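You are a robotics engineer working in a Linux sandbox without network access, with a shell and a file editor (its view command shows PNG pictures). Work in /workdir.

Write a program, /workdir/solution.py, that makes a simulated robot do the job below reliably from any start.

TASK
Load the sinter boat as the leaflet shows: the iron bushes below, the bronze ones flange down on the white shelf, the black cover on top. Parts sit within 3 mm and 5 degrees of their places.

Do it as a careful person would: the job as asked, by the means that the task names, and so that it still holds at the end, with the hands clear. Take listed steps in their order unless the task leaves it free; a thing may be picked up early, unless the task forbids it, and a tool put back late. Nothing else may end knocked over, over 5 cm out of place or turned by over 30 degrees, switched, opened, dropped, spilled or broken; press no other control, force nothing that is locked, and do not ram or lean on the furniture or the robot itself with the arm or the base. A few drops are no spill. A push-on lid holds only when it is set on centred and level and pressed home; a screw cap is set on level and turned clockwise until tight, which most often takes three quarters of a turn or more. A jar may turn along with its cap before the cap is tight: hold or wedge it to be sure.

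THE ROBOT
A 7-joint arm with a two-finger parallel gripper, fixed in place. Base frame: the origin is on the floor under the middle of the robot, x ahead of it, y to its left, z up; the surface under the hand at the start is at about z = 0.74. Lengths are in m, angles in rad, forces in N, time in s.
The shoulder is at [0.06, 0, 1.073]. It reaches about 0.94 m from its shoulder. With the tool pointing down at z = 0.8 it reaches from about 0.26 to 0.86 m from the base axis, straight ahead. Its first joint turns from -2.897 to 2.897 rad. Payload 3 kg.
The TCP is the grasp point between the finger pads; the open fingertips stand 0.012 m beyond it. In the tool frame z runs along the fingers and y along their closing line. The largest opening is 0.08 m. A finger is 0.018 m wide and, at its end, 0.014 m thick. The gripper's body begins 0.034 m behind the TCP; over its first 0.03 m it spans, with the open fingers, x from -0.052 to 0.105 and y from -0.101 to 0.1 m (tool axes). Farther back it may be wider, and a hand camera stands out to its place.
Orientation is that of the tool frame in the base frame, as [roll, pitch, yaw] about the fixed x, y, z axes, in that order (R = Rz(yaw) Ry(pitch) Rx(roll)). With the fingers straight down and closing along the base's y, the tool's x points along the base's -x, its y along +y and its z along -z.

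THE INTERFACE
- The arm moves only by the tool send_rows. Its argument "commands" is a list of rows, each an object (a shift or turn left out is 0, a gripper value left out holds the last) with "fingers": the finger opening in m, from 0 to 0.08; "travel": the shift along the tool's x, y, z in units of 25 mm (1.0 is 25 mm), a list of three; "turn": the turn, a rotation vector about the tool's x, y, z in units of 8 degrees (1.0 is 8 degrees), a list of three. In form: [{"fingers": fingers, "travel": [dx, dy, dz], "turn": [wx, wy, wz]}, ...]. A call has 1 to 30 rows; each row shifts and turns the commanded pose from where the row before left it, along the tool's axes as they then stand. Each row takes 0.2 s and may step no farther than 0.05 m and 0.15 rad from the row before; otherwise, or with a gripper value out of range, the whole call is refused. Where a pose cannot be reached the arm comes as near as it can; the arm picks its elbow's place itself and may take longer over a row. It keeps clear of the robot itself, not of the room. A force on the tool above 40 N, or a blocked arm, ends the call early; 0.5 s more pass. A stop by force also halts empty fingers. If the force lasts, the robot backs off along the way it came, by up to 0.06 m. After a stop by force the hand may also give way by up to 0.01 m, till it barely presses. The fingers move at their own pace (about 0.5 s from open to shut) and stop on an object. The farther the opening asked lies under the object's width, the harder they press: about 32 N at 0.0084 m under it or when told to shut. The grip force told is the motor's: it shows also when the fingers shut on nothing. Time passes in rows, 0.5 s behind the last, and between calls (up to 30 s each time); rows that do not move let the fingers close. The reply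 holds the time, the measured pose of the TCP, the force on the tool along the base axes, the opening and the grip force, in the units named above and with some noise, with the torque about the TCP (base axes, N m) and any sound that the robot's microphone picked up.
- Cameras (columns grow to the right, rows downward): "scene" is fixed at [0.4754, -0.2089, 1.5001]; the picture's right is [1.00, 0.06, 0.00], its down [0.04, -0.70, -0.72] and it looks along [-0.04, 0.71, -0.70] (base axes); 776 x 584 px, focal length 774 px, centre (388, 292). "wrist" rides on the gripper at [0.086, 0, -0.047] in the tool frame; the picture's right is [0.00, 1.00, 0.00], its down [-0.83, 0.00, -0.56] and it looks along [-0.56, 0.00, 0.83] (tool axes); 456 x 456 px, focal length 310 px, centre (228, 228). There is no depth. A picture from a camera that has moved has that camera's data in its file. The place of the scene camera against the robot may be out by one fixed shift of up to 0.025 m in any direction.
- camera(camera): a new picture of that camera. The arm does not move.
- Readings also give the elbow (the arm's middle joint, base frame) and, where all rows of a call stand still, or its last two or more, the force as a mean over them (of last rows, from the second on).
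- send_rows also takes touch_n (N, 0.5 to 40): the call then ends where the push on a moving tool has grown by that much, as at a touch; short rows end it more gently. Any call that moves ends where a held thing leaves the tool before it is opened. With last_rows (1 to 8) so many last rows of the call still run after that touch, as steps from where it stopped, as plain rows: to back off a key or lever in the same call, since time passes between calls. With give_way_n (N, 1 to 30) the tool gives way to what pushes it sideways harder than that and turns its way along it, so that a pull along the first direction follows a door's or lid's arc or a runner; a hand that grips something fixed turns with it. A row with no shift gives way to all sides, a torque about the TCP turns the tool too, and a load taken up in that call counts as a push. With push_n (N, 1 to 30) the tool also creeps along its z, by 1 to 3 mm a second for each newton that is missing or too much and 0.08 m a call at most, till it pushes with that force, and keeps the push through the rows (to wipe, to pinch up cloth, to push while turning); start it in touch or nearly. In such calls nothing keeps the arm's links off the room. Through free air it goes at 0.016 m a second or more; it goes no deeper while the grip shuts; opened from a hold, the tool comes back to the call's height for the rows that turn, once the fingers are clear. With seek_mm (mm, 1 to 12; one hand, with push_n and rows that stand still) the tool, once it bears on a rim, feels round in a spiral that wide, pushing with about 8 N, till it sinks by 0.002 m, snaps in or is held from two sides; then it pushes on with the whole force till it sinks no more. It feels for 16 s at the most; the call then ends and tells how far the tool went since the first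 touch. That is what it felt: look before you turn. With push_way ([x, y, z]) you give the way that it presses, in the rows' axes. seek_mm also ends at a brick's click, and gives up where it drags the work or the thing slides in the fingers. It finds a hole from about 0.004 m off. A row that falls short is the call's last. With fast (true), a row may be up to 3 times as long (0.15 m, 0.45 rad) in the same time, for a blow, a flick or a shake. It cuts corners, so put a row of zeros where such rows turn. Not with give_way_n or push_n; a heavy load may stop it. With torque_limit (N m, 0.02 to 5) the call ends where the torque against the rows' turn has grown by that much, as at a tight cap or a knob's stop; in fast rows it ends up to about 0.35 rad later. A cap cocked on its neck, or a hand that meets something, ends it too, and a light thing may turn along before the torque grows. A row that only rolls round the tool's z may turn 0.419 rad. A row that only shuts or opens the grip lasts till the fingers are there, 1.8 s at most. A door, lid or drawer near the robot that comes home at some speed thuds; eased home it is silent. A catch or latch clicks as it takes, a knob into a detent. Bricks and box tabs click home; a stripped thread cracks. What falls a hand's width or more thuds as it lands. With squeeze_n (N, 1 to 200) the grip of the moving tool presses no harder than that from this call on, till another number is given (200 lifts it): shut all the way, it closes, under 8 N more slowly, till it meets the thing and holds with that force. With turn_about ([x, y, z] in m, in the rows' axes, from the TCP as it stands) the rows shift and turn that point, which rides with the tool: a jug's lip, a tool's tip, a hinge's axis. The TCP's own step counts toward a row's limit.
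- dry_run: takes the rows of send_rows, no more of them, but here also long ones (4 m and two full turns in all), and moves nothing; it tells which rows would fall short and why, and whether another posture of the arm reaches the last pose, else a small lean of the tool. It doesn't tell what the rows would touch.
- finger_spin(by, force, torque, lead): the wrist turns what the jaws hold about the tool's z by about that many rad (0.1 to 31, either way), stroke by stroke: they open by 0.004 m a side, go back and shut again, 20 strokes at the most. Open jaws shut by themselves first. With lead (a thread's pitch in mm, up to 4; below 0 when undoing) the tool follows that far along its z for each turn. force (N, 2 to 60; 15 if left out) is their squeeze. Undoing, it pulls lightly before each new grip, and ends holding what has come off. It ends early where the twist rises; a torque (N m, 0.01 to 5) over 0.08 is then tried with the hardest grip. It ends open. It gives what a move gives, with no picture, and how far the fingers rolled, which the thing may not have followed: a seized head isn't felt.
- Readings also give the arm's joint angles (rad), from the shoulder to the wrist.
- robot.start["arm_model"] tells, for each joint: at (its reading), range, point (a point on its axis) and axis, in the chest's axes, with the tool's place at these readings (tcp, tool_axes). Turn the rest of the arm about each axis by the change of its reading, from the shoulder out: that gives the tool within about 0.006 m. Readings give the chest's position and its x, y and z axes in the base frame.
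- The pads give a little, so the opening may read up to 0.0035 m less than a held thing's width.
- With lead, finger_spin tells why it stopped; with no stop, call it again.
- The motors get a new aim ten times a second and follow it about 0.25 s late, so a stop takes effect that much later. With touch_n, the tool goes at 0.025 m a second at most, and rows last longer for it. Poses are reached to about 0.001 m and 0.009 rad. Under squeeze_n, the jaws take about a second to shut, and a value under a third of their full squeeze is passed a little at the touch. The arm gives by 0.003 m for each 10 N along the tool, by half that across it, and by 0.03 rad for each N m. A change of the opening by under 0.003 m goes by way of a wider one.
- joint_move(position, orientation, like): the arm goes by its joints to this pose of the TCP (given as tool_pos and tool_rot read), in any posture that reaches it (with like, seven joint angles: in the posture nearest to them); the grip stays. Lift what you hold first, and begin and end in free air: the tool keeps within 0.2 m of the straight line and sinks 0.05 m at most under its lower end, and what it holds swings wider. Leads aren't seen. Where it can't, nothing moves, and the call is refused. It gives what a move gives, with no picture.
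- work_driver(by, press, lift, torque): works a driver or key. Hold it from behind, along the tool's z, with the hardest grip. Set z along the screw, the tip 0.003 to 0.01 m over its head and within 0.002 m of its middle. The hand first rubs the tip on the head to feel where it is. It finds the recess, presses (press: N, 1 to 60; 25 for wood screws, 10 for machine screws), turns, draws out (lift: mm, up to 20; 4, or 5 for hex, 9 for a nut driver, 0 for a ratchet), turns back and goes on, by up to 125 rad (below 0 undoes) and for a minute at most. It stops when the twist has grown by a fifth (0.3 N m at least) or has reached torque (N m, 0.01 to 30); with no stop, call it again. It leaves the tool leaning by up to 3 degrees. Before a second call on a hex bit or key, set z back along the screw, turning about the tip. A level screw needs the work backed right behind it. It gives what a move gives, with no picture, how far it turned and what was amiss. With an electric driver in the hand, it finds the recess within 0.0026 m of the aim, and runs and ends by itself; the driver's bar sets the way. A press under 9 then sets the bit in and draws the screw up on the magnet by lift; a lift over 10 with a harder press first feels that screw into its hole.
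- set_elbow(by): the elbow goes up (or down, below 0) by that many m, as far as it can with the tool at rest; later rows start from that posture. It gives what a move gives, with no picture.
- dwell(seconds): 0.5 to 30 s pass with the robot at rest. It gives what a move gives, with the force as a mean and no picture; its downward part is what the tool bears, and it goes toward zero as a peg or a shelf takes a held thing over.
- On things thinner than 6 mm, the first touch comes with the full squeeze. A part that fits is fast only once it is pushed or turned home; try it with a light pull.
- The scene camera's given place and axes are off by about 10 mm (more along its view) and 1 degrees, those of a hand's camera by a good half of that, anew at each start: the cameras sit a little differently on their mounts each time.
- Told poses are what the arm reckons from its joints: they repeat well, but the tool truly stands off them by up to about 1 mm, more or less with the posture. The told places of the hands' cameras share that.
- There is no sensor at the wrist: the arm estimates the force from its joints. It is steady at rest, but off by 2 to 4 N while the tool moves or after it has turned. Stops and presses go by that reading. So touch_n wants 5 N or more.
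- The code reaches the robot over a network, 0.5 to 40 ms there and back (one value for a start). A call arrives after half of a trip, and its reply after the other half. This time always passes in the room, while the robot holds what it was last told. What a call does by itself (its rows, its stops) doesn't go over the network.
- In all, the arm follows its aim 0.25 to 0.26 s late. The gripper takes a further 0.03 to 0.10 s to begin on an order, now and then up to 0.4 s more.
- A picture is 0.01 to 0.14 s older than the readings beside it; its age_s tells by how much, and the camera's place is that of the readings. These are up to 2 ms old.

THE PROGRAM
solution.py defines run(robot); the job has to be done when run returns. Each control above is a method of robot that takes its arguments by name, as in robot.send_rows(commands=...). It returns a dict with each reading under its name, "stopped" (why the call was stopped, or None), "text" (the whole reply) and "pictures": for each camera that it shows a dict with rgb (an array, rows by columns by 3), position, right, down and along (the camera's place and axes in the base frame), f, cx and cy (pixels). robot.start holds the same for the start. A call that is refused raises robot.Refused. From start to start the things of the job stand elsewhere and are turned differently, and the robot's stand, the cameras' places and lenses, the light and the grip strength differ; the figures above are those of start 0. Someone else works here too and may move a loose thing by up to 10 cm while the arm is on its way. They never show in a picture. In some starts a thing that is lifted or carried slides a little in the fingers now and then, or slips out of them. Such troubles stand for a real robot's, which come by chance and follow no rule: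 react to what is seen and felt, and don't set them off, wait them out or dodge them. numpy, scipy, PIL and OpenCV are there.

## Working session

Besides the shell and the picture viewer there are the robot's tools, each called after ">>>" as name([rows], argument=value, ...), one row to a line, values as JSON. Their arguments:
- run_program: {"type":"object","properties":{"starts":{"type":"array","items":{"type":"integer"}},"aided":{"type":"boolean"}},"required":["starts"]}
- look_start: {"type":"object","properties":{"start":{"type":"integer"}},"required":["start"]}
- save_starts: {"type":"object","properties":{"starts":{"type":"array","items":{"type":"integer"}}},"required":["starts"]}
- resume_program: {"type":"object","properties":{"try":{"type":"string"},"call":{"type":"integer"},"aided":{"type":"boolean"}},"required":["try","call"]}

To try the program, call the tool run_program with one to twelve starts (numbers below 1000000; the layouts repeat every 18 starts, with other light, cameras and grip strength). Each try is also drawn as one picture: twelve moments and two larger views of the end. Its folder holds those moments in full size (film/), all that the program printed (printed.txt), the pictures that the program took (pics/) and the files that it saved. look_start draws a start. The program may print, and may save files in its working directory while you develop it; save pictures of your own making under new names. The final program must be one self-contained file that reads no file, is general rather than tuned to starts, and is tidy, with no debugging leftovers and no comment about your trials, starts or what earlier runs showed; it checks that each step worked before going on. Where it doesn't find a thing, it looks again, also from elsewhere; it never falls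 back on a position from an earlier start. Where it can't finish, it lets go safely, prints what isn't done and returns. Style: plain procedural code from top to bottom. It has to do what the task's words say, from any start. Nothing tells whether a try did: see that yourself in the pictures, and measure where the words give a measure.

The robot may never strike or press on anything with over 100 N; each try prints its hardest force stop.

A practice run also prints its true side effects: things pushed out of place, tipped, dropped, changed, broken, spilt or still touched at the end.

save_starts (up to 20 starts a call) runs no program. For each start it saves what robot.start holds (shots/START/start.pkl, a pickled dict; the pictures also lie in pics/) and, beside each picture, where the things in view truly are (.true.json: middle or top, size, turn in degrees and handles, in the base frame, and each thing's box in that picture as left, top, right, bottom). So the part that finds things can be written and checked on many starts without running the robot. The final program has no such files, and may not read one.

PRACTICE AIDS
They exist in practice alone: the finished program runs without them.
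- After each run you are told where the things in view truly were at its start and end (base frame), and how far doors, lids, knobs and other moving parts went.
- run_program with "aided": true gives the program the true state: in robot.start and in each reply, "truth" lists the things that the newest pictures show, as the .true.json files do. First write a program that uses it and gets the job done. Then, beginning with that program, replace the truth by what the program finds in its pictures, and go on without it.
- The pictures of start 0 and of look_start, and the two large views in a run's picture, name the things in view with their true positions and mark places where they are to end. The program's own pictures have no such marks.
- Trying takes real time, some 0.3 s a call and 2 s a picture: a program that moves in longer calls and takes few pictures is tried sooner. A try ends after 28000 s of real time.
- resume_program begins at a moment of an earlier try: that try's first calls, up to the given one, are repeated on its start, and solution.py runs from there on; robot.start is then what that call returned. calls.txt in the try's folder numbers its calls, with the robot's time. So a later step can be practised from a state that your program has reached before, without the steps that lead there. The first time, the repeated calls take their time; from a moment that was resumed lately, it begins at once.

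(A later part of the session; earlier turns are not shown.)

```bash
cd /workdir && cat src/f_arm.py src/g_plan.py
```

```text
# ---------------------------------------------------------------- the arm

DOWN = np.diag([-1.0, 1.0, -1.0])
SPIN_RANGE = (-1.9, 3.5)
WRIST = (0.2067, 0.088)  # the wrist's middle lies so far behind the TCP, and so far off the tool's axis
STRETCH = 0.719  # and at most so far from the shoulder
arm = {}


class Trouble(Exception):
    """A step did not go as planned."""


class Hopeless(Exception):
    """The job cannot be finished."""


def read(reply):
    arm["tool"] = pose(reply["tool_pos"], Rotation.from_euler("xyz", reply["tool_rot"]).as_matrix())
    arm["opening"] = reply["grip_width"]
    arm["force"] = np.array(reply["contact_force"])
    arm["joints"] = np.array(reply["joint angles"])


def connect(robot):
    model, chest = robot.start["arm_model"], robot.start["chest position"]
    arm.clear()
    arm.update(robot=robot, held=None, rest=np.array(model["at"]), limits=np.array(model["range"]),
               points=np.array(model["point"]) + chest, axes=unit(np.array(model["axis"])))
    read(robot.start)
    arm["home"] = arm["aim"] = arm["tool"]
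    arm["shoulder"] = arm["points"][1]
    lens = make_view(robot.start["pictures"]["wrist"])
    arm["lens"] = pose(within(arm["tool"], lens["given_pos"]), arm["tool"]["rot"].T @ lens["given_rot"])


def forward(joints):
    """The tool's pose at these joint angles, and its rates of change with them."""
    rot, shift, points, axes = np.eye(3), np.zeros(3), [], []
    for point, axis, angle in zip(arm["points"], arm["axes"], joints - arm["rest"]):
        points.append(rot @ point + shift)
        axes.append(rot @ axis)
        rot = rot @ turn(axis * angle)
        shift = points[-1] - rot @ point
    tool = pose(rot @ arm["home"]["pos"] + shift, rot @ arm["home"]["rot"])
    return tool, np.hstack([np.cross(axes, tool["pos"] - points), axes]).T


def to_polar(tool):
    """A pose as bearing, radius, height, spin and the two parts of its slant."""
    out = tool["pos"] - arm["shoulder"]
    bearing = heading(out)
    rot = about_z(-bearing) @ tool["rot"] @ DOWN.T
    axis = np.cross(UP, rot[:, 2])
    slant = unit(axis) * np.arctan2(norm(axis), rot[2, 2])
    half = np.mean(SPIN_RANGE)
    spin = half + wrap(heading((turn(-slant) @ rot)[:, 0]) - half)
    return np.array([bearing, norm(out[:2]), tool["pos"][2], spin, slant[0], slant[1]])


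def from_polar(bearing, radius, height, spin=0.0, slant_side=0.0, slant_in=0.0):
    pos = arm["shoulder"] * [1, 1, 0] + about_z(bearing) @ [radius, 0, height]
    return pose(pos, about_z(bearing) @ turn([slant_side, slant_in, 0]) @ about_z(spin) @ DOWN)


def spare_reach(tool):
    """How much farther the wrist could go from the shoulder."""
    to_wrist = tool["pos"] - WRIST[0] * tool["rot"][:, 2] - arm["shoulder"]
    along = to_wrist @ tool["rot"][:, 2]
    return STRETCH - np.hypot(np.sqrt(to_wrist @ to_wrist - along ** 2) - WRIST[1], along)


def plain_posture(tool):
    """Rough joint angles for a pose, with the elbow up."""
    bearing, radius, _, spin, _, _ = to_polar(tool)
    return np.array([bearing, 2.2 * radius - 0.9, 0, 3.2 - 2.4 * radius, 0, 1.4, -spin])


def in_reach(tool):
    _, radius, _, spin, _, _ = to_polar(tool)
    if not SPIN_RANGE[0] < spin < SPIN_RANGE[1] or radius < 0.24 or spare_reach(tool) < 0:
        return False
    low, high = arm["limits"].T + [[0.04], [-0.04]]
    joints = plain_posture(tool)
    scale = np.array([1, 1, 1, 0.25, 0.25, 0.25])
    free = np.array([1, 1, 0.5, 1, 1, 1, 1])
    for _ in range(40):
        now, rates = forward(joints)
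        miss = np.r_[tool["pos"] - now["pos"], turn_between(now["rot"], tool["rot"])] * scale
        if norm(miss) < 0.0005:
            return True
        rates = rates * scale[:, None] * free
        step = free * (rates.T @ np.linalg.solve(rates @ rates.T + (1e-5 + 0.02 * norm(miss)) * np.eye(6), miss))
        joints = np.clip(joints + step / max(1, 2 * np.abs(step).max()), low, high)
    return False


def between(a, b, step=0.04, angle=0.13):
    """Poses from a to b: a straight line for short ways, an arc round the robot for long ones."""
    way, twist = b["pos"] - a["pos"], turn_between(a["rot"], b["rot"])
    if norm(way[:2]) < 0.12 and norm(twist) < 0.25:
        n = int(max(norm(way) / step, norm(twist) / angle)) + 1
        return [pose(a["pos"] + way * k / n, turn(twist * k / n) @ a["rot"]) for k in range(1, n + 1)]
    p, q = to_polar(a), to_polar(b)
    change = np.abs(q - p)
    length = norm(change[:3] * [max(p[1], q[1]), 1, 1])
    n = int(max(length / step, (change[0] + change[3] + norm(change[4:])) / angle)) + 1
    return [from_polar(*(p + (q - p) * k / n)) for k in range(1, n + 1)]


def rows_through(poses, last):
    rows = []
    for nxt in poses:
        rows.append({"travel": (within(last, nxt["pos"]) / 0.025).tolist(),
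                     "turn": (turn_between(last["rot"], nxt["rot"]) @ last["rot"] / np.radians(8)).tolist()})
        last = nxt
    return rows


def send(poses, fingers=None, from_row=0, **options):
    """Moves the tool through the poses; tells why it stopped early, or None."""
    for first in range(0, len(poses), 30):
        part = poses[first:first + 30]
        rows = rows_through(part, arm["aim"])
        if fingers is not None and 0 <= from_row - first < 30:
            rows[from_row - first]["fingers"] = float(fingers)
        try:
            reply = arm["robot"].send_rows(commands=rows, **options)
        except arm["robot"].Refused as refusal:
            raise Trouble("a move was refused: %s" % refusal)
        read(reply)
        miss = arm["tool"]["pos"] - part[-1]["pos"]
        twist = turn_between(part[-1]["rot"], arm["tool"]["rot"])
        if reply["stopped"] or norm(miss) > 0.012:
            arm["aim"] = arm["tool"]
            return reply["stopped"] or "fell short"
        arm["aim"] = pose(part[-1]["pos"] + 0.25 * miss, turn(0.25 * twist) @ part[-1]["rot"])
    return None


def move(poses, fingers=None, from_row=0):
    why = send(poses + poses[-1:], fingers, from_row)
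    if why:
        raise Trouble("a move stopped: %s" % why)


def straight(goal, step=0.03):
    move(between(arm["aim"], goal, step))


def rise(by):
    """Lifts the tool by that much, or as far as the arm can."""
    top = shifted(arm["tool"], by * UP)
    send(between(arm["aim"], top, 0.03) + [top])


def feel(goal, force=7.0):
    """Moves the tool slowly in a line until it is there or touches; tells how far it fell short."""
    send(between(arm["aim"], goal, 0.0025), touch_n=force)
    return norm(goal["pos"] - arm["tool"]["pos"])


def set_fingers(opening):
    send([arm["aim"]] * 2, opening)


def untwist():
    """Lifts the hand high over the table and brings the arm back to its plain posture there."""
    rise(0.1)
    bearing, _, _, spin, _, _ = to_polar(arm["tool"])
    high = from_polar(bearing, 0.5, 1.12, spin)
    send(between(arm["aim"], high))
    try:
        read(arm["robot"].joint_move(position=high["pos"].tolist(), like=plain_posture(high).tolist(),
                                     orientation=Rotation.from_matrix(high["rot"]).as_euler("xyz").tolist()))
    except arm["robot"].Refused as refusal:
        print("The arm keeps its posture:", refusal)
    arm["aim"] = arm["tool"]


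def snap():
    """A picture of the hand camera."""
    picture = arm["robot"].camera(camera="wrist")["pictures"]["wrist"]
    view = make_view(picture, arm["opening"])
    rot = view["given_rot"] @ arm["lens"]["rot"].T
    view["tool"] = pose(view["given_pos"] - rot @ arm["lens"]["pos"], rot)
    return view

# ---------------------------------------------------------------- planning

world = {"fixed": [], "loose": [], "loaded": []}
SIGNS = np.array([(x, y, z) for x in (-1, 1) for y in (-1, 1) for z in (-1, 1)])
# A gap to a flat support may be smaller than others; the leaflet is given a wide berth.
TRUST = {"table": 4, "tray": 4, "fixture": 2, "boat": 2, "rest": 2, "leaflet": 0.4}
GRIP_HEIGHTS = {"iron": (0.020, 0.024), "bronze": (0.0185, 0.021), "prop": (0.033, 0.039)}
TIPS = np.radians([0, -16, 16, -24, 24, -32, 32])
EASY_SPIN = np.pi / 2


def things(*but):
    return [body for group in world.values() for body in group if not any(body is b for b in but)]


@functools.lru_cache(maxsize=64)
def hand_shape(opening):
    """Middles, half sizes and corners of the hand's boxes, with a margin round its body."""
    boxes = hand_boxes(opening)
    middles, halves = boxes.mean(1), (boxes[:, 1] - boxes[:, 0]) / 2
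    halves[6:] += 0.002
    return middles, halves, (middles[:, None] + halves[:, None] * SIGNS).reshape(-1, 3)


def room(tool, opening, bodies):
    """The hand's least gap to the table and the bodies, each weighed by its trust."""
    middles, halves, corners = hand_shape(opening)
    corners = at(tool, corners)
    lowest = corners[:, 2].min()
    least = TRUST["table"] * (lowest - TABLE)
    for body in bodies:
        points = at(body, rims(body["kind"]))
        if least > 0 and points[:, 2].max() > lowest - 0.04 and norm(body["pos"] - tool["pos"]) < 0.55:
            apart = outside(np.abs(within(tool, points)[:, None] - middles) - halves).min()
            least = min(least, TRUST.get(body["kind"], 1) * min(apart, gap(body, corners).min()))
    return least


def room_for(load, bodies):
    """The least gap between a thing and the table or the bodies."""
    points = at(load, rims(load["kind"]))
    gaps = [min(gap(body, points).min(), gap(load, at(body, rims(body["kind"]))).min())
            for body in bodies if norm(body["pos"] - load["pos"]) < 0.5]
    return min(gaps + [points[:, 2].min() - TABLE])


def crowding(space):
    return max(0.0, 1 - space / 0.008) ** 2 * 1.5


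def carried(tool, grip):
    """Where a thing is, given its pose in the tool's axes."""
    return thing(grip["kind"], at(tool, grip["pos"]), tool["rot"] @ grip["rot"])


def grip_on(tool, part):
    return thing(part["kind"], within(tool, part["pos"]), tool["rot"].T @ part["rot"])


def tool_for(grip, place):
    rot = place["rot"] @ grip["rot"].T
    return pose(place["pos"] - rot @ grip["pos"], rot)


def endwise(grip):
    return abs(grip["rot"][1, 2]) > 0.8


def bite(grip):
    """Where the pads meet a part: its width there, its offset between them, the length in touch."""
    if grip["kind"] in FLAT:
        marks = [(x, y, z, 0) for x in np.arange(-0.104, 0.105, 0.004)
                 for y in (-0.027, 0.027) for z in np.arange(0, 0.009, 0.002)]
    elif endwise(grip):
        marks = [(k * x, k * y, z, 0) for x, y, z in rims(grip["kind"]) for k in (0.6, 0.8, 1)]
    else:
        marks = [(0, 0, z, radius) for _, _, z0, z1, radius in solids(grip["kind"], "rods")
                 for z in np.arange(z0, z1, 0.001)]
    marks = np.array(marks)
    x, y, z = at(grip, marks[:, :3]).T
    on_pads = (np.abs(x) < 0.008) & (z > -0.009) & (z < 0.011)
    if not on_pads.any():
        return 0.0, 0.0, 0.0
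    sides = np.array([y + marks[:, 3], marks[:, 3] - y])[:, on_pads]
    left, right = sides.max(1)
    touching = (sides > sides.max(1, keepdims=True) - 0.0012).sum(1).min()
    return left + right, (left - right) / 2, 0.001 * touching * (left + right > 0.015)


def tipped(part, angle):
    """A standing part tipped over the edge of its foot, about its own x."""
    edge = at(part, [0, -np.sign(angle) * solids(part["kind"], "rods")[0][4], 0])
    rot = turn(angle * part["rot"][:, 0])
    return thing(part["kind"], edge + rot @ (part["pos"] - edge), rot @ part["rot"])


def round_holds(part):
    """A bush or prop as it may be held, its y along the closing line; the fingers may tip a tall one."""
    ends = [part] + ([upended(part)] if part["kind"] == "iron" and lean(part) > 1 else [])
    tips = TIPS if part["kind"] == "prop" and lean(part) < 0.1 else TIPS[:1]
    for body in ends:
        axis = body["rot"][:, 2]
        across = np.cross(UP, axis if norm(axis[:2]) > 0.1 else body["pos"] - arm["shoulder"])
        across = unit(across - axis * (across @ axis))
        for angle in np.radians(np.arange(0, 360, 15)):
            y = turn(axis * angle) @ across
            held = thing(body["kind"], body["pos"], np.column_stack([np.cross(y, axis), y, axis]))
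            if abs(y[2]) < 0.45:
                yield from ((3 * bool(tip) + 4 * abs(tip), tipped(held, tip)) for tip in tips)


def round_grasps(part):
    """Ways to take a bush or prop across its axis: cost, tool, and the part as it is then held."""
    for extra, held in round_holds(part):
        for tilt in np.radians(np.arange(-136, 137, 8)):
            rot = held["rot"] @ DOWN @ turn([0, tilt, 0])
            for k, height in enumerate(GRIP_HEIGHTS[part["kind"]] if rot[2, 2] < -0.6 else ()):
                for short, lower in ((0, 0), (0.005, 0), (0.009, 0), (0.012, 0), (0.013, 0.005), (0.015, 0.006)):
                    cost = extra + 2 * abs(tilt) + 1 + rot[2, 2] + abs(rot[2, 1]) + 0.15 * k + 60 * short + 200 * lower
                    yield cost, pose(at(held, [0, 0, height - lower]) - short * rot[:, 2], rot), held


def end_grasps(part):
    """Ways to take a lying bush or prop by its ends."""
    axis = part["rot"][:, 2]
    centre = at(part, [0, 0, solids(part["kind"], "rods")[-1][3] / 2])
    for y in (axis, -axis) if abs(axis[2]) < 0.45 else ():
        x = unit(np.cross(y, UP))
        for tilt in np.radians(np.arange(-48, 49, 8)):
            rot = np.column_stack([x, y, np.cross(x, y)]) @ DOWN @ turn([0, tilt, 0])
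            for short in (0, 0.005, 0.009, 0.012):
                yield 6 + 2 * abs(tilt) + 60 * short, pose(centre - short * rot[:, 2], rot), part


def plate_grasps(part):
    """Ways to take a plate across its width."""
    for half_turn in (0, np.pi):
        held = dict(part, rot=part["rot"] @ about_z(half_turn))
        for tilt in np.radians([0, -8, 8, -16, 16, 24, 32, 40]):
            for skew in np.radians([0, -5, 5, -9, 9, -12, 12]):
                rot = held["rot"] @ turn([skew, 0, 0]) @ DOWN @ turn([0, tilt, 0])
                for x in (0, -0.012, 0.012, -0.032, 0.032, -0.078, 0.078):
                    for y in (0, -0.005, 0.005):
                        for z in (0.006, 0.009):
                            cost = 2 * abs(tilt) + 4 * abs(skew) + 40 * abs(x) + 30 * abs(y) + 40 * z
                            yield cost, pose(at(held, [x, y, z]), rot), held


def plan_place(grip, place, opening):
    """The cost and the tool's pose for setting the held part at its place; None if there is no way."""
    options = []
    for angle in np.radians(np.arange(0, 360, 15 if grip["kind"] in ROUND else 180)):
        tool = tool_for(grip, dict(place, rot=about_z(angle) @ place["rot"]))
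        options.append((0.5 * abs(np.sin(angle)) + 0.05 * abs(to_polar(tool)[3] - EASY_SPIN), tool))
    best = None
    for cost, tool in sorted(options, key=lambda option: option[0]):
        if best and cost >= best[0]:
            break
        space = room(tool, opening, things())
        if space > 0.003 and (not best or cost + crowding(space) < best[0]) and in_reach(tool):
            best = (cost + crowding(space), tool)
    return best


def way_out(tool, opening, held, others):
    """The shift, mostly none, after which hand and part can rise past the loaded plates; or None."""
    roofs = [body for body in others if "step" in body and body["kind"] in FLAT
             and gap(body, middle(held)) < 0.15 and body["pos"][2] > middle(held)[2]]
    rises = np.outer(np.arange(0.008, 0.13, 0.006), UP) if roofs else []
    if any(room(shifted(tool, rise), opening, roofs) < 0.003 for rise in rises):
        return None
    for aside in [np.zeros(3)] + [about_z(k * np.pi / 4) @ [length, 0, 0.002]
                                  for length in (0.015, 0.03, 0.05) for k in range(8)]:
        moved = shifted(held, aside)
        if (all(room_for(shifted(moved, rise), roofs) > 0.004 for rise in rises)
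                and (not aside.any() or min(room_for(moved, others), room(shifted(tool, aside), opening, others)) > 0)):
            return aside
    return None


def squared(grip):
    """The grip once the pads have turned the part parallel to themselves."""
    x, y = grip["rot"][:, 0], np.array([0.0, 1.0, 0.0])
    return grip if endwise(grip) else dict(grip, rot=np.column_stack([x, y, np.cross(x, y)]))


def plan_grasp(part, place=None, without=()):
    """The best way to take the part, and whether it can go straight to the place; or None."""
    others, best, placings = things(part, *without), None, {}
    options = [*round_grasps(part), *end_grasps(part)] if part["kind"] in ROUND else plate_grasps(part)
    for cost, tool, held in sorted(options, key=lambda option: option[0]):
        if best and cost >= best["cost"]:
            break
        spare = spare_reach(tool)
        if spare < 0.001:
            continue
        width, offset, _ = bite(grip_on(tool, part))
        for slack in (0.015, 0.008):
            opening = round(min(0.08, width + 2 * abs(offset) + slack), 3)
            lift = max(0, TABLE + 0.0013 - at(tool, hand_shape(opening)[2])[:, 2].min())
            trial = shifted(tool, lift * UP)
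            grip = grip_on(trial, held)
            width, offset, touching = bite(grip)
            total = (cost + 40 * (0.015 - slack) + 60 * max(0, 0.012 - touching) + 30 * max(0, 0.02 - spare)
                     + 200 * max(0, 0.004 - spare) + 0.05 * abs(to_polar(trial)[3] - EASY_SPIN))
            if touching < 0.003 or lift > 0.014 or best and total >= best["cost"]:
                continue
            space = room(trial, opening, others)
            if space < 0.002 or room(trial, opening, [part]) < 0.002:
                continue
            grip["pos"][1] -= offset
            firm = abs(trial["rot"][:, 1] @ part["rot"][:, 2]) < 0.05 and touching > 0.0035 and abs(middle(grip)[0]) < 0.04
            key = tuple(np.round(np.r_[grip["pos"] * 500, grip["rot"][2] * 30, firm]))
            if key not in placings:
                placings[key] = firm and place and plan_place(grip, place, round(width + 0.008, 3))
            tilt = 0 if endwise(grip) else np.arctan2(grip["rot"][0, 2], -grip["rot"][2, 2])
            detour = 3 + 5 * max(0, tilt - 0.85, -0.6 - tilt)
            total += crowding(space) + (placings[key][0] if placings[key] else detour)
            if (not best or total < best["cost"]) and in_reach(trial):
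                aside = way_out(trial, opening, held, others)
                if aside is not None:
                    best = {"cost": total, "tool": trial, "opening": opening, "width": width,
                            "grip": squared(grip), "direct": bool(placings[key]), "aside": aside}
    return best


def plan_set_down(grip, opening):
    """The tool's pose for standing the held part on a free spot of the table, as upright as can be."""
    rows, columns = np.nonzero(table["free"][::6, ::6] > 0.045)
    spots = table["corner"] + 6 * CELL * np.column_stack([columns, rows, 0 * rows])
    radius = norm((spots - arm["shoulder"])[:, :2])
    spots = spots[(radius > 0.42) & (radius < 0.72)]
    space = np.min([gap(body, spots + 0.01 * UP) for body in things()], 0)
    space = np.minimum(space, sample(table["free"], (spots - table["corner"])[:, :2] / CELL))
    spots = spots[np.argsort(0.1 * norm(spots - arm["tool"]["pos"]) - np.minimum(space, 0.11))][:150:3]
    tilts = sorted(np.radians(np.arange(-48, 53, 2)),
                   key=lambda tilt: lean({"rot": DOWN @ turn([0, tilt, 0]) @ grip["rot"]}) + 0.1 * abs(tilt))
    for tilt in tilts:
        for spot in spots:
            for spin in (0, EASY_SPIN, np.pi, -EASY_SPIN):
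                rot = about_z(heading(spot - arm["shoulder"]) + spin) @ DOWN @ turn([0, tilt, 0])
                tool = pose(spot - rot @ grip["pos"], rot)
                foot = at(carried(tool, grip), rims(grip["kind"]))
                tips = at(tool, hand_shape(opening)[2][:48])
                tool = shifted(tool, (TABLE - min(foot[:, 2].min(), tips[:, 2].min() - 0.001)) * UP)
                if (to_polar(tool)[1] > 0.4 and sample(table["free"], (foot - table["corner"])[:, :2] / CELL).min() > 0.025
                        and room(tool, opening, things()) > 0.0035
                        and room_for(shifted(carried(tool, grip), 0.02 * UP), things()) > 0.015 and in_reach(tool)):
                    return tool
    raise Trouble("no free spot on the table")


def viewpoint(point, distance, spin, unlike=()):
    """A free pose, near the given spin, from which the camera sees the point otherwise than those views."""
    bearing, options = heading(point - arm["shoulder"]), []
    for turned in spin + np.pi / 8 * np.arange(-12, 13):
        for tilt in (0.2, 0.0, 0.45, -0.25):
            for farther in (1, 1.25, 1.6):
                rot = about_z(bearing + turned) @ DOWN @ turn([0, tilt, 0])
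                ray = rot @ arm["lens"]["rot"] @ unit(np.array([0, -0.2, 1]))
                alike = sum(ray @ unit(point - camera(view)["pos"]) > 0.93 for view in unlike)
                cost = 0.3 * abs(turned - spin) + 0.8 * abs(tilt - 0.2) + farther + 2 * alike
                options.append((cost, pose(point - farther * distance * ray - rot @ arm["lens"]["pos"], rot)))
    for _, tool in sorted(options, key=lambda option: option[0]):
        if spare_reach(tool) > 0.01 and room(tool, 0.08, things()) > 0.015 and in_reach(tool):
            return tool
    raise Trouble("no place to look from")


def go(goal, fingers=None):
    """Takes the tool up, across and down to the goal, no higher than it needs to pass clear."""
    if abs(arm["joints"][2]) > (1.9 if arm["held"] else 1.3):
        untwist()
    start, opening = arm["aim"], round(max(arm["opening"], fingers or 0), 3)
    step = 0.025 if arm["held"] else 0.04

    def clear(tool):
        return (room(tool, opening, things()) > 0.012
                and (not arm["held"] or room_for(carried(tool, arm["held"]), things()) > 0.012))

    for rise in (0, 0.02, 0.04, 0.06, 0.09, 0.13, 0.18, 0.25):
        for radius in (1.0, 0.6, 0.45):
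            height = max(start["pos"][2], goal["pos"][2]) + rise
            ends = [shifted(tool, (height - tool["pos"][2]) * UP) for tool in (start, goal)]
            inner = [from_polar(p[0], min(p[1], radius), *p[2:]) for p in map(to_polar, ends)]
            across = [ends[0]]
            for stop in inner + ends[1:]:
                across += between(across[-1], stop, step)
            if all(map(clear, across)) and all(map(in_reach, across[::2])):
                up = between(start, ends[0], 0.025)
                move(up + across + between(ends[1], goal, 0.025), fingers, len(up))
                return
    raise Trouble("no clear way for the hand")
```

```bash
cd /workdir && cat src/h_look.py src/e_find.py
```

```text
# ---------------------------------------------------------------- keeping track of things

SURE = 0.6  # a thing with a lower score is looked at again before it is believed
ghosts = []  # places where a part seemed to be and was not


def look_at(point, distance=0.2, spin=None, unlike=(), fingers=None):
    go(viewpoint(point, distance, to_polar(arm["tool"])[3] if spin is None else spin, unlike), fingers)
    return snap()


def sweep(bearing, shift=0.0):
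    """Pictures of the table to both sides of a bearing, from a near and a far arc."""
    stops = [from_polar(bearing + a + shift, 0.42, 1.02, 0, 0, 0.2) for a in np.linspace(0.75, -0.75, 6)]
    stops += [from_polar(bearing + a - shift, 0.66, 1.0, 0, 0, 0.12) for a in np.linspace(-0.66, 0.66, 7)]
    views = []
    for stop in stops:
        if room(stop, 0.08, things()) > 0.015:
            go(stop, 0.08)
            views.append(snap())
    return views


def measure(part, views):
    """The thing as the views show it near where it was; None if it is not there."""
    others, kind = things(part), part["kind"]
    if kind in MIDDLE:
        settle = settle_round if kind in ROUND else settle_plate
        body = settle(part, views, others, floor_under(middle(part), others))
    else:
        body = best_of([fit(part, views, LEVEL, others, WIDE)], views, others)
    there = body["score"] > 0.35 and agreement(body, views[-1:], others) > 0.3
    return body if there and (kind not in MIDDLE or plausible(body, views, others)) else None


def refit(body, view, others, span=0.003):
    """A thing that stands level at a known height, moved sideways to where the view shows it."""
    near = slide_onto(body, [view], grid(span, 0.0005), others)[0]
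    return best_of([fit(near, [view], SLIDING, others, NEAR)], [view], others)


def forget(body):
    for group in world.values():
        group[:] = [other for other in group if other is not body]


def missing(kind):
    return COUNT[kind] - sum(body["kind"] == kind for body in things())


def covered(body):
    """Whether a loaded plate lies over a loaded part."""
    return any(other["kind"] in FLAT and other["pos"][2] > body["pos"][2] + 0.02 for other in world["loaded"])


def drop_the_gone(views, area):
    """Forgets the things in the area that the views show to be no longer there."""
    for body in world["loose"] + world["loaded"][::-1]:
        loose = any(body is other for other in world["loose"])
        near = showing(views, body["pos"] + 0.065 * UP, things(body), 3)
        if len(near) > 1 and np.abs(body["pos"] - area[0])[:2].max() < area[1] and (loose or not covered(body)):
            found = measure(body, near[::-1])
            if found and loose:
                body.update(found)
            elif not found or norm(middle(found) - middle(body)) > 0.007:
                forget(body)


def candidates(kind, views, area):
    """What might be a missing thing, on the table, the boat or the stack; the likeliest first."""
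    boat = world["fixed"][0]
    levels = [(TABLE, area)]
    if kind in MIDDLE and norm((boat["pos"] - area[0])[:2]) < area[1] + 0.1:
        heights = [boat["pos"][2] + z for z in (BASE_TOP, SHELF_TOP, SHELF_TOP + SHOULDER)]
        levels += [(z, (boat["pos"], 0.18)) for z in heights
                   if z == heights[0] or any(body["pos"][2] + 0.06 > z for body in world["loaded"])]
    found = []
    for level, where in levels:
        if missing(kind) > sum(body["score"] > SURE for body in found):
            found += (find_round if kind in ROUND else find_slab)(kind, views, where, things(), level)
    return sorted(found, key=lambda body: 0.06 * norm(body["pos"] - area[0]) / area[1] - body["score"]
                  + 0.15 * sum(norm(middle(body) - ghost) < 0.02 for ghost in ghosts if kind in MIDDLE))


def confirmed(part):
    """A part that was poorly seen, as two closer views show it; None if it is not there."""
    views = []
    try:
        for _ in range(2):
            views.append(look_at(middle(part), 0.2 if part["kind"] in ROUND else 0.25, unlike=views, fingers=0.08))
    except Trouble:
        return None
    return highest(filter(None, [measure(part, views)]), 0.42)


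def clashes(part):
    """Whether a bush or prop would take the same room as a known one."""
    return part["kind"] in ROUND and any(overlap(part, other) for other in things() if other["kind"] in ROUND)


def find_the_missing(views, area):
    """Adds the missing things that the views show; takes a closer look at the doubtful ones."""
    for kind in COUNT:
        doubts = 0
        for body in candidates(kind, views, area) if missing(kind) else []:
            if not missing(kind) or doubts == 4 or clashes(body):
                continue
            if kind in MIDDLE and body["score"] < SURE:
                seen, body = body, confirmed(body)
                if not body or clashes(body):
                    ghosts.append(middle(seen))
                    doubts += 1
                    continue
            world["loose"].append(body)


def search(point):
    """Looks round a point from three sides and brings what is known of that place up to date."""
    out = (point - arm["shoulder"]) * [1, 1, 0]
    point = np.r_[(point - unit(out) * max(0, norm(out) - 0.82))[:2], TABLE + 0.02]
    views = []
    for _ in range(3):
        views.append(look_at(point, 0.3, unlike=views, fingers=0.08))
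    drop_the_gone(views, (point, 0.18))
    find_the_missing(views, (point, 0.26))


def search_everywhere(shift):
    boat = world["fixed"][0]
    views = sweep(heading(boat["pos"] - arm["shoulder"]), shift)
    drop_the_gone(views, (boat["pos"], 0.62))
    find_the_missing(views, (boat["pos"], 0.62))


def locate_boat(shift):
    """The boat, roughly, and the views of a sweep over the table round it."""
    scene = make_view(arm["robot"].camera(camera="scene")["pictures"]["scene"] if shift
                      else arm["robot"].start["pictures"]["scene"])
    guess = find_boat(scene)
    centre = guess["pos"] if guess else at_height(scene, scene["centre"], TABLE)
    views = sweep(heading(centre - arm["shoulder"]), shift)
    boat = highest(filter(None, map(find_boat, showing(views, centre, most=2) if guess and not shift else views)))
    if not boat:
        raise Trouble("the boat was not found")
    boat = thing("boat", np.r_[boat["pos"][:2], TABLE + 0.004], about_z(heading(boat["rot"][:, 0])))
    if heading(boat["rot"].T @ (boat["pos"] - arm["shoulder"])) < 0:
        boat["rot"] = boat["rot"] @ about_z(np.pi)
    return boat, views


def measure_boat(boat, views):
    """Looks at the boat from all sides and fits the hand camera's mount on it; gives it and the new views."""
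    close = []
    for spin, tilt, distance in ((-1.4, 0.25, 0.24), (0, -0.05, 0.22), (0, 0.45, 0.22),
                                 (1.57, 0, 0.2), (1.57, 0.45, 0.22), (3.0, 0.15, 0.22)):
        rot = about_z(heading(boat["rot"][:, 1]) + spin) @ DOWN @ turn([0, tilt, 0])
        eye = at(boat, [0, 0, 0.025]) - distance * rot @ arm["lens"]["rot"][:, 2]
        tool = pose(eye - rot @ arm["lens"]["pos"], rot)
        if in_reach(tool) and room(tool, 0.08, things()) > 0.015:
            go(tool)
            close.append(snap())
    marks = at(boat, [(x, y, BASE_TOP) for x in (-END, 0, END) for y in (-0.03, 0, 0.03)])
    wide = [view for view in views if in_sight(view, marks).sum() >= 5]
    for span, used in ((0.021, close), (0.012, close + wide), (0.005, close + wide)):
        seen = [boat_in(view, boat, span) for view in used]
        used = [(view, body) for view, body in zip(used, seen) if body["score"] > 0.4]
        if len(used) < 3:
            raise Trouble("the boat was not seen well enough")
        boat, misfit = calibrate(boat, *zip(*used))
    if misfit > 1.5:
        raise Trouble("the pictures of the boat do not agree")
    return thing("boat", np.r_[boat["pos"][:2], TABLE + 0.004], about_z(heading(boat["rot"][:, 0]))), close


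def survey(shift):
    """Finds the boat, the leaflet, the free parts of the table and all that lies on it."""
    boat, views = locate_boat(shift)
    area = (boat["pos"], 0.62)
    learn_table_colour(views)
    world["fixed"] = list(filter(None, [boat, find_leaflet(views, area)]))
    boat, close = measure_boat(boat, views)
    world["fixed"] = list(filter(None, [boat, thing("fixture", boat["pos"] - 0.004 * UP, boat["rot"]),
                                        find_leaflet(views, area)]))
    bare = bare_table(views, area)
    table["corner"] = np.r_[area[0][:2] - area[1], TABLE]
    table["outline"] = table_outline(bare, table["corner"])
    table["free"] = CELL * cv2.distanceTransform(bare, cv2.DIST_L2, 3)
    find_the_missing(views + close, area)


def find_the_work():
    """Surveys the table; where that fails, does it again from other places."""
    for shift in (0, 0.15, -0.15):
        for group in list(world.values()) + [ghosts]:
            group.clear()
        mount.update(shift=np.zeros(3), turn=np.eye(3))
        try:
            return survey(shift)
        except Trouble as trouble:
            print("Trouble:", trouble)
    raise Hopeless("the work was not found")
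# ---------------------------------------------------------------- finding things

CELL = 0.003
LEVEL = (0.02, 0.02, 0.001, 0.002, 0.002, 0.1)
FREE = (0.01, 0.01, 0.006, 0.25, 0.25, 0.1)
UPRIGHT = (0.01, 0.01, 0.005, 0.001, 0.001, 0.001)
SLIDING = (0.003, 0.003, 0.00002, 0.0002, 0.0002, 0.02)
NEAR = (3, 2, 2, 1.5, 1.5)
WIDE = (8, 6, 5, 4, 3, 2, 1.5)
table = {}


def learn_table_colour(views):
    pixels = np.vstack([view["rgb"][60:340:6, ::6].reshape(-1, 3) for view in views])
    warmth = np.log((pixels[:, 0] + 3) / (pixels[:, 2] + 3))
    table["colour"] = np.median(pixels[warmth < np.quantile(warmth, 0.2) + 0.08], 0)


def band(x, low, high, soft=0.05):
    return np.clip(np.minimum(x - low, high - x) / soft + 0.5, 0, 1)


def colour(view, name):
    """From 0 to 1 for each pixel: how much it has that colour, judged against the blue table."""
    if "shades" not in view:
        rgb = np.log((cv2.GaussianBlur(view["rgb"], (0, 0), 0.8) + 3) / (table["colour"] + 3), dtype=np.float32)
        view["shades"] = rgb[..., 0] - rgb[..., 2], rgb[..., 1] - rgb[..., ::2].mean(-1), rgb.mean(-1)
    warm, green, light = view["shades"]
    if name == "table":
        return band(warm, -0.2, 0.1)
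    if name == "dark":
        return band(warm, 0.1, 0.34) * band(light, -3, -0.15, 0.2)
    if name == "white":
        return band(warm, 0.22, 0.46) * band(light, -0.1, 3, 0.2)
    if name == "prop":
        return band(warm, 0.44, 0.76) * band(green, 0, 1, 0.02)
    if name == "wood":
        return band(warm, 0.72, 1.3) * band(warm - 7 * green, 0.3, 0.82)
    if name == "bronze":
        return band(warm - 7 * green, 0.85, 9)
    return band(warm, -0.2, 0.3)


def bright_spots(view):
    """Small bright spots with darkness all round, as the boat's pegs are."""
    light = np.log(cv2.GaussianBlur(view["rgb"].mean(-1), (0, 0), 1) + 10)
    spots = np.zeros_like(light)
    for radius in (8, 13, 20):
        ring = cv2.circle(np.zeros((41, 41), np.uint8), (20, 20), radius, 1)
        spots = np.maximum(spots, np.clip((light - cv2.dilate(light, ring)) / 0.4, 0, 1))
    return spots


def busy_spots(view):
    """Where edges of more than one direction meet, as on a small part."""
    size = np.sqrt(norm(view["slant"]))[..., None]
    slant = view["slant"] / (size + 1e-6) ** 2 * np.clip(size / view["faint"] - 0.7, 0, 2)
    return cv2.GaussianBlur(norm(slant), (0, 0), 5) - norm(cv2.GaussianBlur(slant, (0, 0), 5))


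def plan_view(views, paint, z, area, others=()):
    """What paint gives for the views, laid on the level z over a square area (middle, half side)."""
    n = int(2 * area[1] / CELL)
    total, weight = np.zeros((n, n), np.float32), np.full((n, n), 0.05, np.float32)
    for view in views:
        h, w = view["rgb"].shape[:2]
        pixels = np.stack(np.meshgrid(np.arange(4, w, 8) - 0.5, np.arange(4, h, 8) - 0.5), -1)
        ground = at_height(view, pixels, z)
        clear = in_sight(view, ground.reshape(-1, 3), blockers(view, others)).reshape(pixels.shape[:2])
        clear = cv2.erode(clear.astype(np.float32), np.ones((3, 3)))
        clear *= np.minimum(0.4 / norm(ground - camera(view)["pos"]), 1.5) ** 2
        clear = cv2.resize(clear, (w, h)) * (1 if view["tool"] else 8)
        corners = np.float32([[0.3, 0.3], [0.7, 0.3], [0.7, 0.7], [0.3, 0.7]]) * np.float32([w, h])
        cells = (at_height(view, corners, z)[:, :2] - area[0][:2] + area[1]) / CELL
        warp = cv2.getPerspectiveTransform(corners, np.float32(cells))
        total += cv2.warpPerspective(np.float32(paint(view) * clear), warp, (n, n))
        weight += cv2.warpPerspective(clear, warp, (n, n))
    return total / weight


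def peaks(score, area, z, least, apart, most):
    """The highest places of a plan view: (point, row, column)."""
    size = 2 * int(apart / CELL) + 1
    rows, columns = np.nonzero((score >= cv2.dilate(score, np.ones((size, size)))) & (score > least))
    found = []
    for i in np.argsort(-score[rows, columns]):
        point = np.r_[area[0][:2] - area[1] + CELL * np.array([columns[i], rows[i]]), z]
        if len(found) < most and all(norm(point - other[0]) > apart for other in found):
            found.append((point, rows[i], columns[i]))
    return found


def stencil(patches, rim):
    """A filter that takes the mean over the patches (x, y, half sizes) less that of a rim round them."""
    y, x = (np.mgrid[-80:81, -80:81] * CELL).astype(np.float32)
    outside = np.min([np.maximum(abs(x - px) - hx, abs(y - py) - hy) for px, py, hx, hy in patches], 0)
    inner, outer = outside <= 0, (outside > CELL) & (outside < 0.016)
    return np.float32(inner / inner.sum() - rim * outer / outer.sum())


def match(plan, pattern, area, z, least, most, angles=np.arange(0, 180, 3.0)):
    """Places and headings at which the pattern fits the plan view best."""
    scores = np.array([cv2.filter2D(plan, -1, cv2.warpAffine(
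        pattern, cv2.getRotationMatrix2D((80, 80), -angle, 1), (161, 161)),
        borderType=cv2.BORDER_CONSTANT) for angle in angles])
    return [(point, np.radians(angles[scores[:, row, column].argmax()]))
            for point, row, column in peaks(scores.max(0), area, z, least, 0.03, most)]


def showing(views, point, others=(), most=5):
    """The views that show a point best."""
    good = [v for v in views if in_sight(v, np.array([point]), blockers(v, others))[0]]
    return sorted(good, key=lambda v: -zoom(v, point))[:most]


def highest(bodies, least=-np.inf):
    return max((body for body in bodies if body["score"] > least), key=lambda body: body["score"], default=None)


def best_of(bodies, views, others=()):
    """The body that the pictures bear out best, with that measure as its "score"."""
    return highest([dict(body, score=agreement(body, views, others)) for body in bodies])


def boat_in(view, guess, span=0.021):
    """The boat as one view shows it, whatever the error of the camera's place."""
    play = (0.02, 0.02, 0.02, 0.02, 0.02, 0.03)
    shifts = grid(span, 2 / zoom(view, guess["pos"]))
    boats = [slide_onto(shifted(guess, k * span * UP), [view], shifts)[0] for k in (-0.6, -0.3, 0, 0.3, 0.6)]
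    return best_of([fit(boat, [view], play, reaches=(5, 4, 3, 2, 1.5, 1.5)) for boat in boats], [view])


def find_boat(view):
    area = (np.zeros(3), 1.0)
    plan = plan_view([view], bright_spots, TABLE + 0.033, area)
    plan = cv2.GaussianBlur(cv2.dilate(plan, np.ones((3, 3))), (0, 0), 1)
    pegs = stencil([(x, 0, CELL, CELL) for x in (-END, -PITCH, 0, PITCH, END)], 0)
    boats = [boat_in(view, thing("boat", point, about_z(angle)))
             for point, angle in match(plan, pegs, area, TABLE + 0.004, 0.25, 6)]
    return highest(boats, 0.45)


def find_leaflet(views, area):
    """The leaflet, by its lower edge, which faces the robot."""
    plan = plan_view(views, lambda view: colour(view, "white"), TABLE, area)
    pattern = stencil([(0, 0.018, 0.213, 0.018)], 1.5)
    pattern[88:] = np.maximum(pattern[88:], 0)
    angles = np.degrees(heading(area[0])) - 90 + np.arange(-48, 49, 2.0)
    found = []
    for point, angle in match(plan, pattern, area, TABLE, 0.4, 3, angles):
        sheet = thing("leaflet", point, about_z(angle) @ turn([LEAFLET_SLOPE, 0, 0]))
        near = showing(views, point + 0.03 * UP, most=7)
        found.append(best_of([fit(sheet, near, LEVEL, reaches=(12, 10) + WIDE)], near))
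    return highest(found, 0.2)


def find_slab(kind, views, area, others, level):
    """The tray, the rest, the shelf or the cover; the last two may lie aslant."""
    name, top = {"tray": ("dark", 0.006), "rest": ("wood", 0.012),
                 "shelf": ("white", 0.016), "cover": ("dark", 0.018)}[kind]
    plan = plan_view(views, lambda v: colour(v, name), level + top, area, others)
    pattern = stencil([(x, y, hx, hy) for x, y, _, _, hx, hy in solids(kind, "blocks")], 0.7)
    found = []
    for point, angle in match(plan, pattern, area, level, 0.15 if kind == "rest" else 0.3, 4):
        body = thing(kind, point, about_z(angle))
        near = showing(views, point + 0.03 * UP, others)
        if not near:
            continue
        if kind in FLAT:
            found.append(settle_plate(body, near, others, level))
        else:
            body = slide_onto(body, near, grid(0.012, 0.002), others)[0]
            found.append(best_of([fit(body, near, LEVEL, others, WIDE)], near, others))
    return [body for body in found if body["score"] > 0.35 and (kind not in FLAT or plausible(body, views, others))]


def settle_plate(guess, views, others, level):
    """Tries the guess and the ways a plate can lie near it on that level, and keeps the best."""
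    flat = thing(guess["kind"], np.r_[guess["pos"][:2], level], about_z(heading(guess["rot"][:, 0])))
    ways = [(0, 0, 0), (0, 0, 0.014), (0.35, 0, 0.01), (-0.35, 0, 0.01), (0, 0.09, 0.01), (0, -0.09, 0.01),
            (0, 0.3, 0.032), (0, -0.3, 0.032)]
    guesses = [guess] + [dict(shifted(flat, height * UP), rot=flat["rot"] @ turn([roll, pitch, 0]))
                         for roll, pitch, height in ways]
    guesses = [slide_onto(body, views, grid(0.012, 0.002), others)[0] for body in guesses]
    return best_of([fit(body, views, FREE, others, WIDE) for body in guesses], views, others)


def plausible(body, views, others=()):
    """Whether the body has room where it is thought to be, and the pictures show its colour there."""
    kind = body["kind"]
    room = 0.007 if kind in ROUND else 0.0
    if middle(body)[2] < TABLE + room or any(gap(other, middle(body), False) < room for other in others):
        return False
    if kind in FLAT:
        points = at(body, [(x, y, PLATE) for x in np.linspace(-0.1, 0.1, 11) for y in (-0.02, 0.02)])
    else:
        points = at(body, [(0.007 * np.cos(t), 0.007 * np.sin(t), MIDDLE[kind] * k)
                           for t in range(6) for k in (0.4, 1.0, 1.6)])
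    name = {"shelf": "white", "cover": "dark"}.get(kind, kind)
    shares = [sample(colour(view, name), project(view, points))[in_sight(view, points, blockers(view, others))]
              for view in showing(views, middle(body) + 0.01 * UP)]
    shares = np.concatenate(shares + [np.zeros(1)])
    return shares.mean() > (0.75 if kind == "iron" else 0.5)


def resting_ways(kind):
    """The ways a round part can rest: its axis, and the height of its middle."""
    def ring(angle, count, span=2 * np.pi):
        return [about_z(span * k / count) @ [np.sin(angle), 0, np.cos(angle)] for k in range(count)]

    if kind == "iron":
        return [(UP, 0.014)] + [(a, 0.017) for a in ring(0.3, 5)] + [(a, 0.012) for a in ring(1.57, 12, np.pi)]
    if kind == "bronze":
        return ([(UP, 0.009), (-UP, 0.013)] + [(a, 0.012) for a in ring(0.3, 6)]
                + [(a, 0.0125) for a in ring(1.91, 30)])
    return [(UP, 0.025)] + [(a, 0.011) for a in ring(1.57, 36)]


def upended(bush):
    """An iron bush, which is the same from both ends, with the other end for its foot."""
    return dict(bush, pos=at(bush, [0, 0, 0.028]), rot=bush["rot"] * [1, -1, -1])


def grounded(body, views, others):
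    """The body with its score, which is lessened where it would sink into the table or float."""
    lowest = at(body, rims(body["kind"]))[:, 2].min()
    sunk, afloat = TABLE - lowest, min(0.008, lowest - floor_under(middle(body), others))
    return dict(body, score=agreement(body, views, others) - 25 * max(0, sunk - 0.0025, afloat - 0.0035))


def settle_round(guess, views, others, level):
    """Tries the guess and the ways a round part can rest near it on that level, and keeps the best."""
    kind, point = guess["kind"], middle(guess)
    span = 0.02 if kind == "prop" else 0.012
    step = max(0.0012, 1.6 / max(zoom(view, point) for view in views))

    def slid(axis, height):
        body = thing(kind, np.r_[point[:2], level + height] - MIDDLE[kind] * axis, axes_along(axis))
        return slide_onto(body, views, grid(span, step, (0, 0.005)), others)

    def freed(body):
        return grounded(fit(body, views, FREE, others, (3,) + NEAR), views, others)

    ways = resting_ways(kind)
    standing = slid(*ways[0])[0]
    upright = grounded(fit(standing, views, UPRIGHT, others, NEAR), views, others)
    other = highest(map(freed, [standing, guess]))
    if other["score"] < 0.75:
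        likeliest = sorted((slid(*way) for way in ways[1:]), key=lambda option: -option[1])[:6]
        other = highest([other] + [freed(body) for body, _ in likeliest])
    if upright["score"] > other["score"] - 0.025:
        return upright
    return upended(other) if kind == "iron" and other["rot"][2, 2] < 0 else other


def overlap(a, b):
    return norm(middle(a) - middle(b)) < 0.019


def bare_table(views, area):
    """1 in the cells of the area's plan view that show the table's top."""
    blue = plan_view(views, lambda view: colour(view, "table"), TABLE, area)
    return cv2.morphologyEx(np.uint8(blue > 0.6), cv2.MORPH_OPEN, np.ones((7, 7)))


def table_outline(bare, corner):
    """The corners of the table's top."""
    patches = cv2.findContours(bare, cv2.RETR_EXTERNAL, cv2.CHAIN_APPROX_SIMPLE)[0]
    hull = cv2.convexHull(max(patches, key=cv2.contourArea))
    return np.float32(corner[:2] + CELL * hull.reshape(-1, 2))


def find_round(kind, views, area, others, level):
    """All bushes or props of one kind on that level of the area that are not among the others."""
    paint = busy_spots if kind == "iron" else lambda view: colour(view, kind)
    plan = plan_view(views, paint, level + 0.016, area, [b for b in others if b["kind"] == "leaflet"])
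    plan = cv2.GaussianBlur(plan, (0, 0), 1 if kind == "iron" else 2)
    found = []
    for point, _, _ in peaks(plan, area, level + 0.016, 0.2 if kind == "iron" else 0.3, 0.015, 80):
        near = showing(views, point + 0.012 * UP, others, 4)
        taken = any(gap(other, point, False) < 0.004 for other in list(others) + found)
        inside = cv2.pointPolygonTest(table["outline"], (float(point[0]), float(point[1])), True) > 0.008
        if taken or not near or not inside or norm(point[:2]) > 1.02:
            continue
        body = settle_round(thing(kind, np.r_[point[:2], level]), near, others, level)
        if body["score"] > 0.24 and plausible(body, near, others):
            found.append(body)
    return found
```

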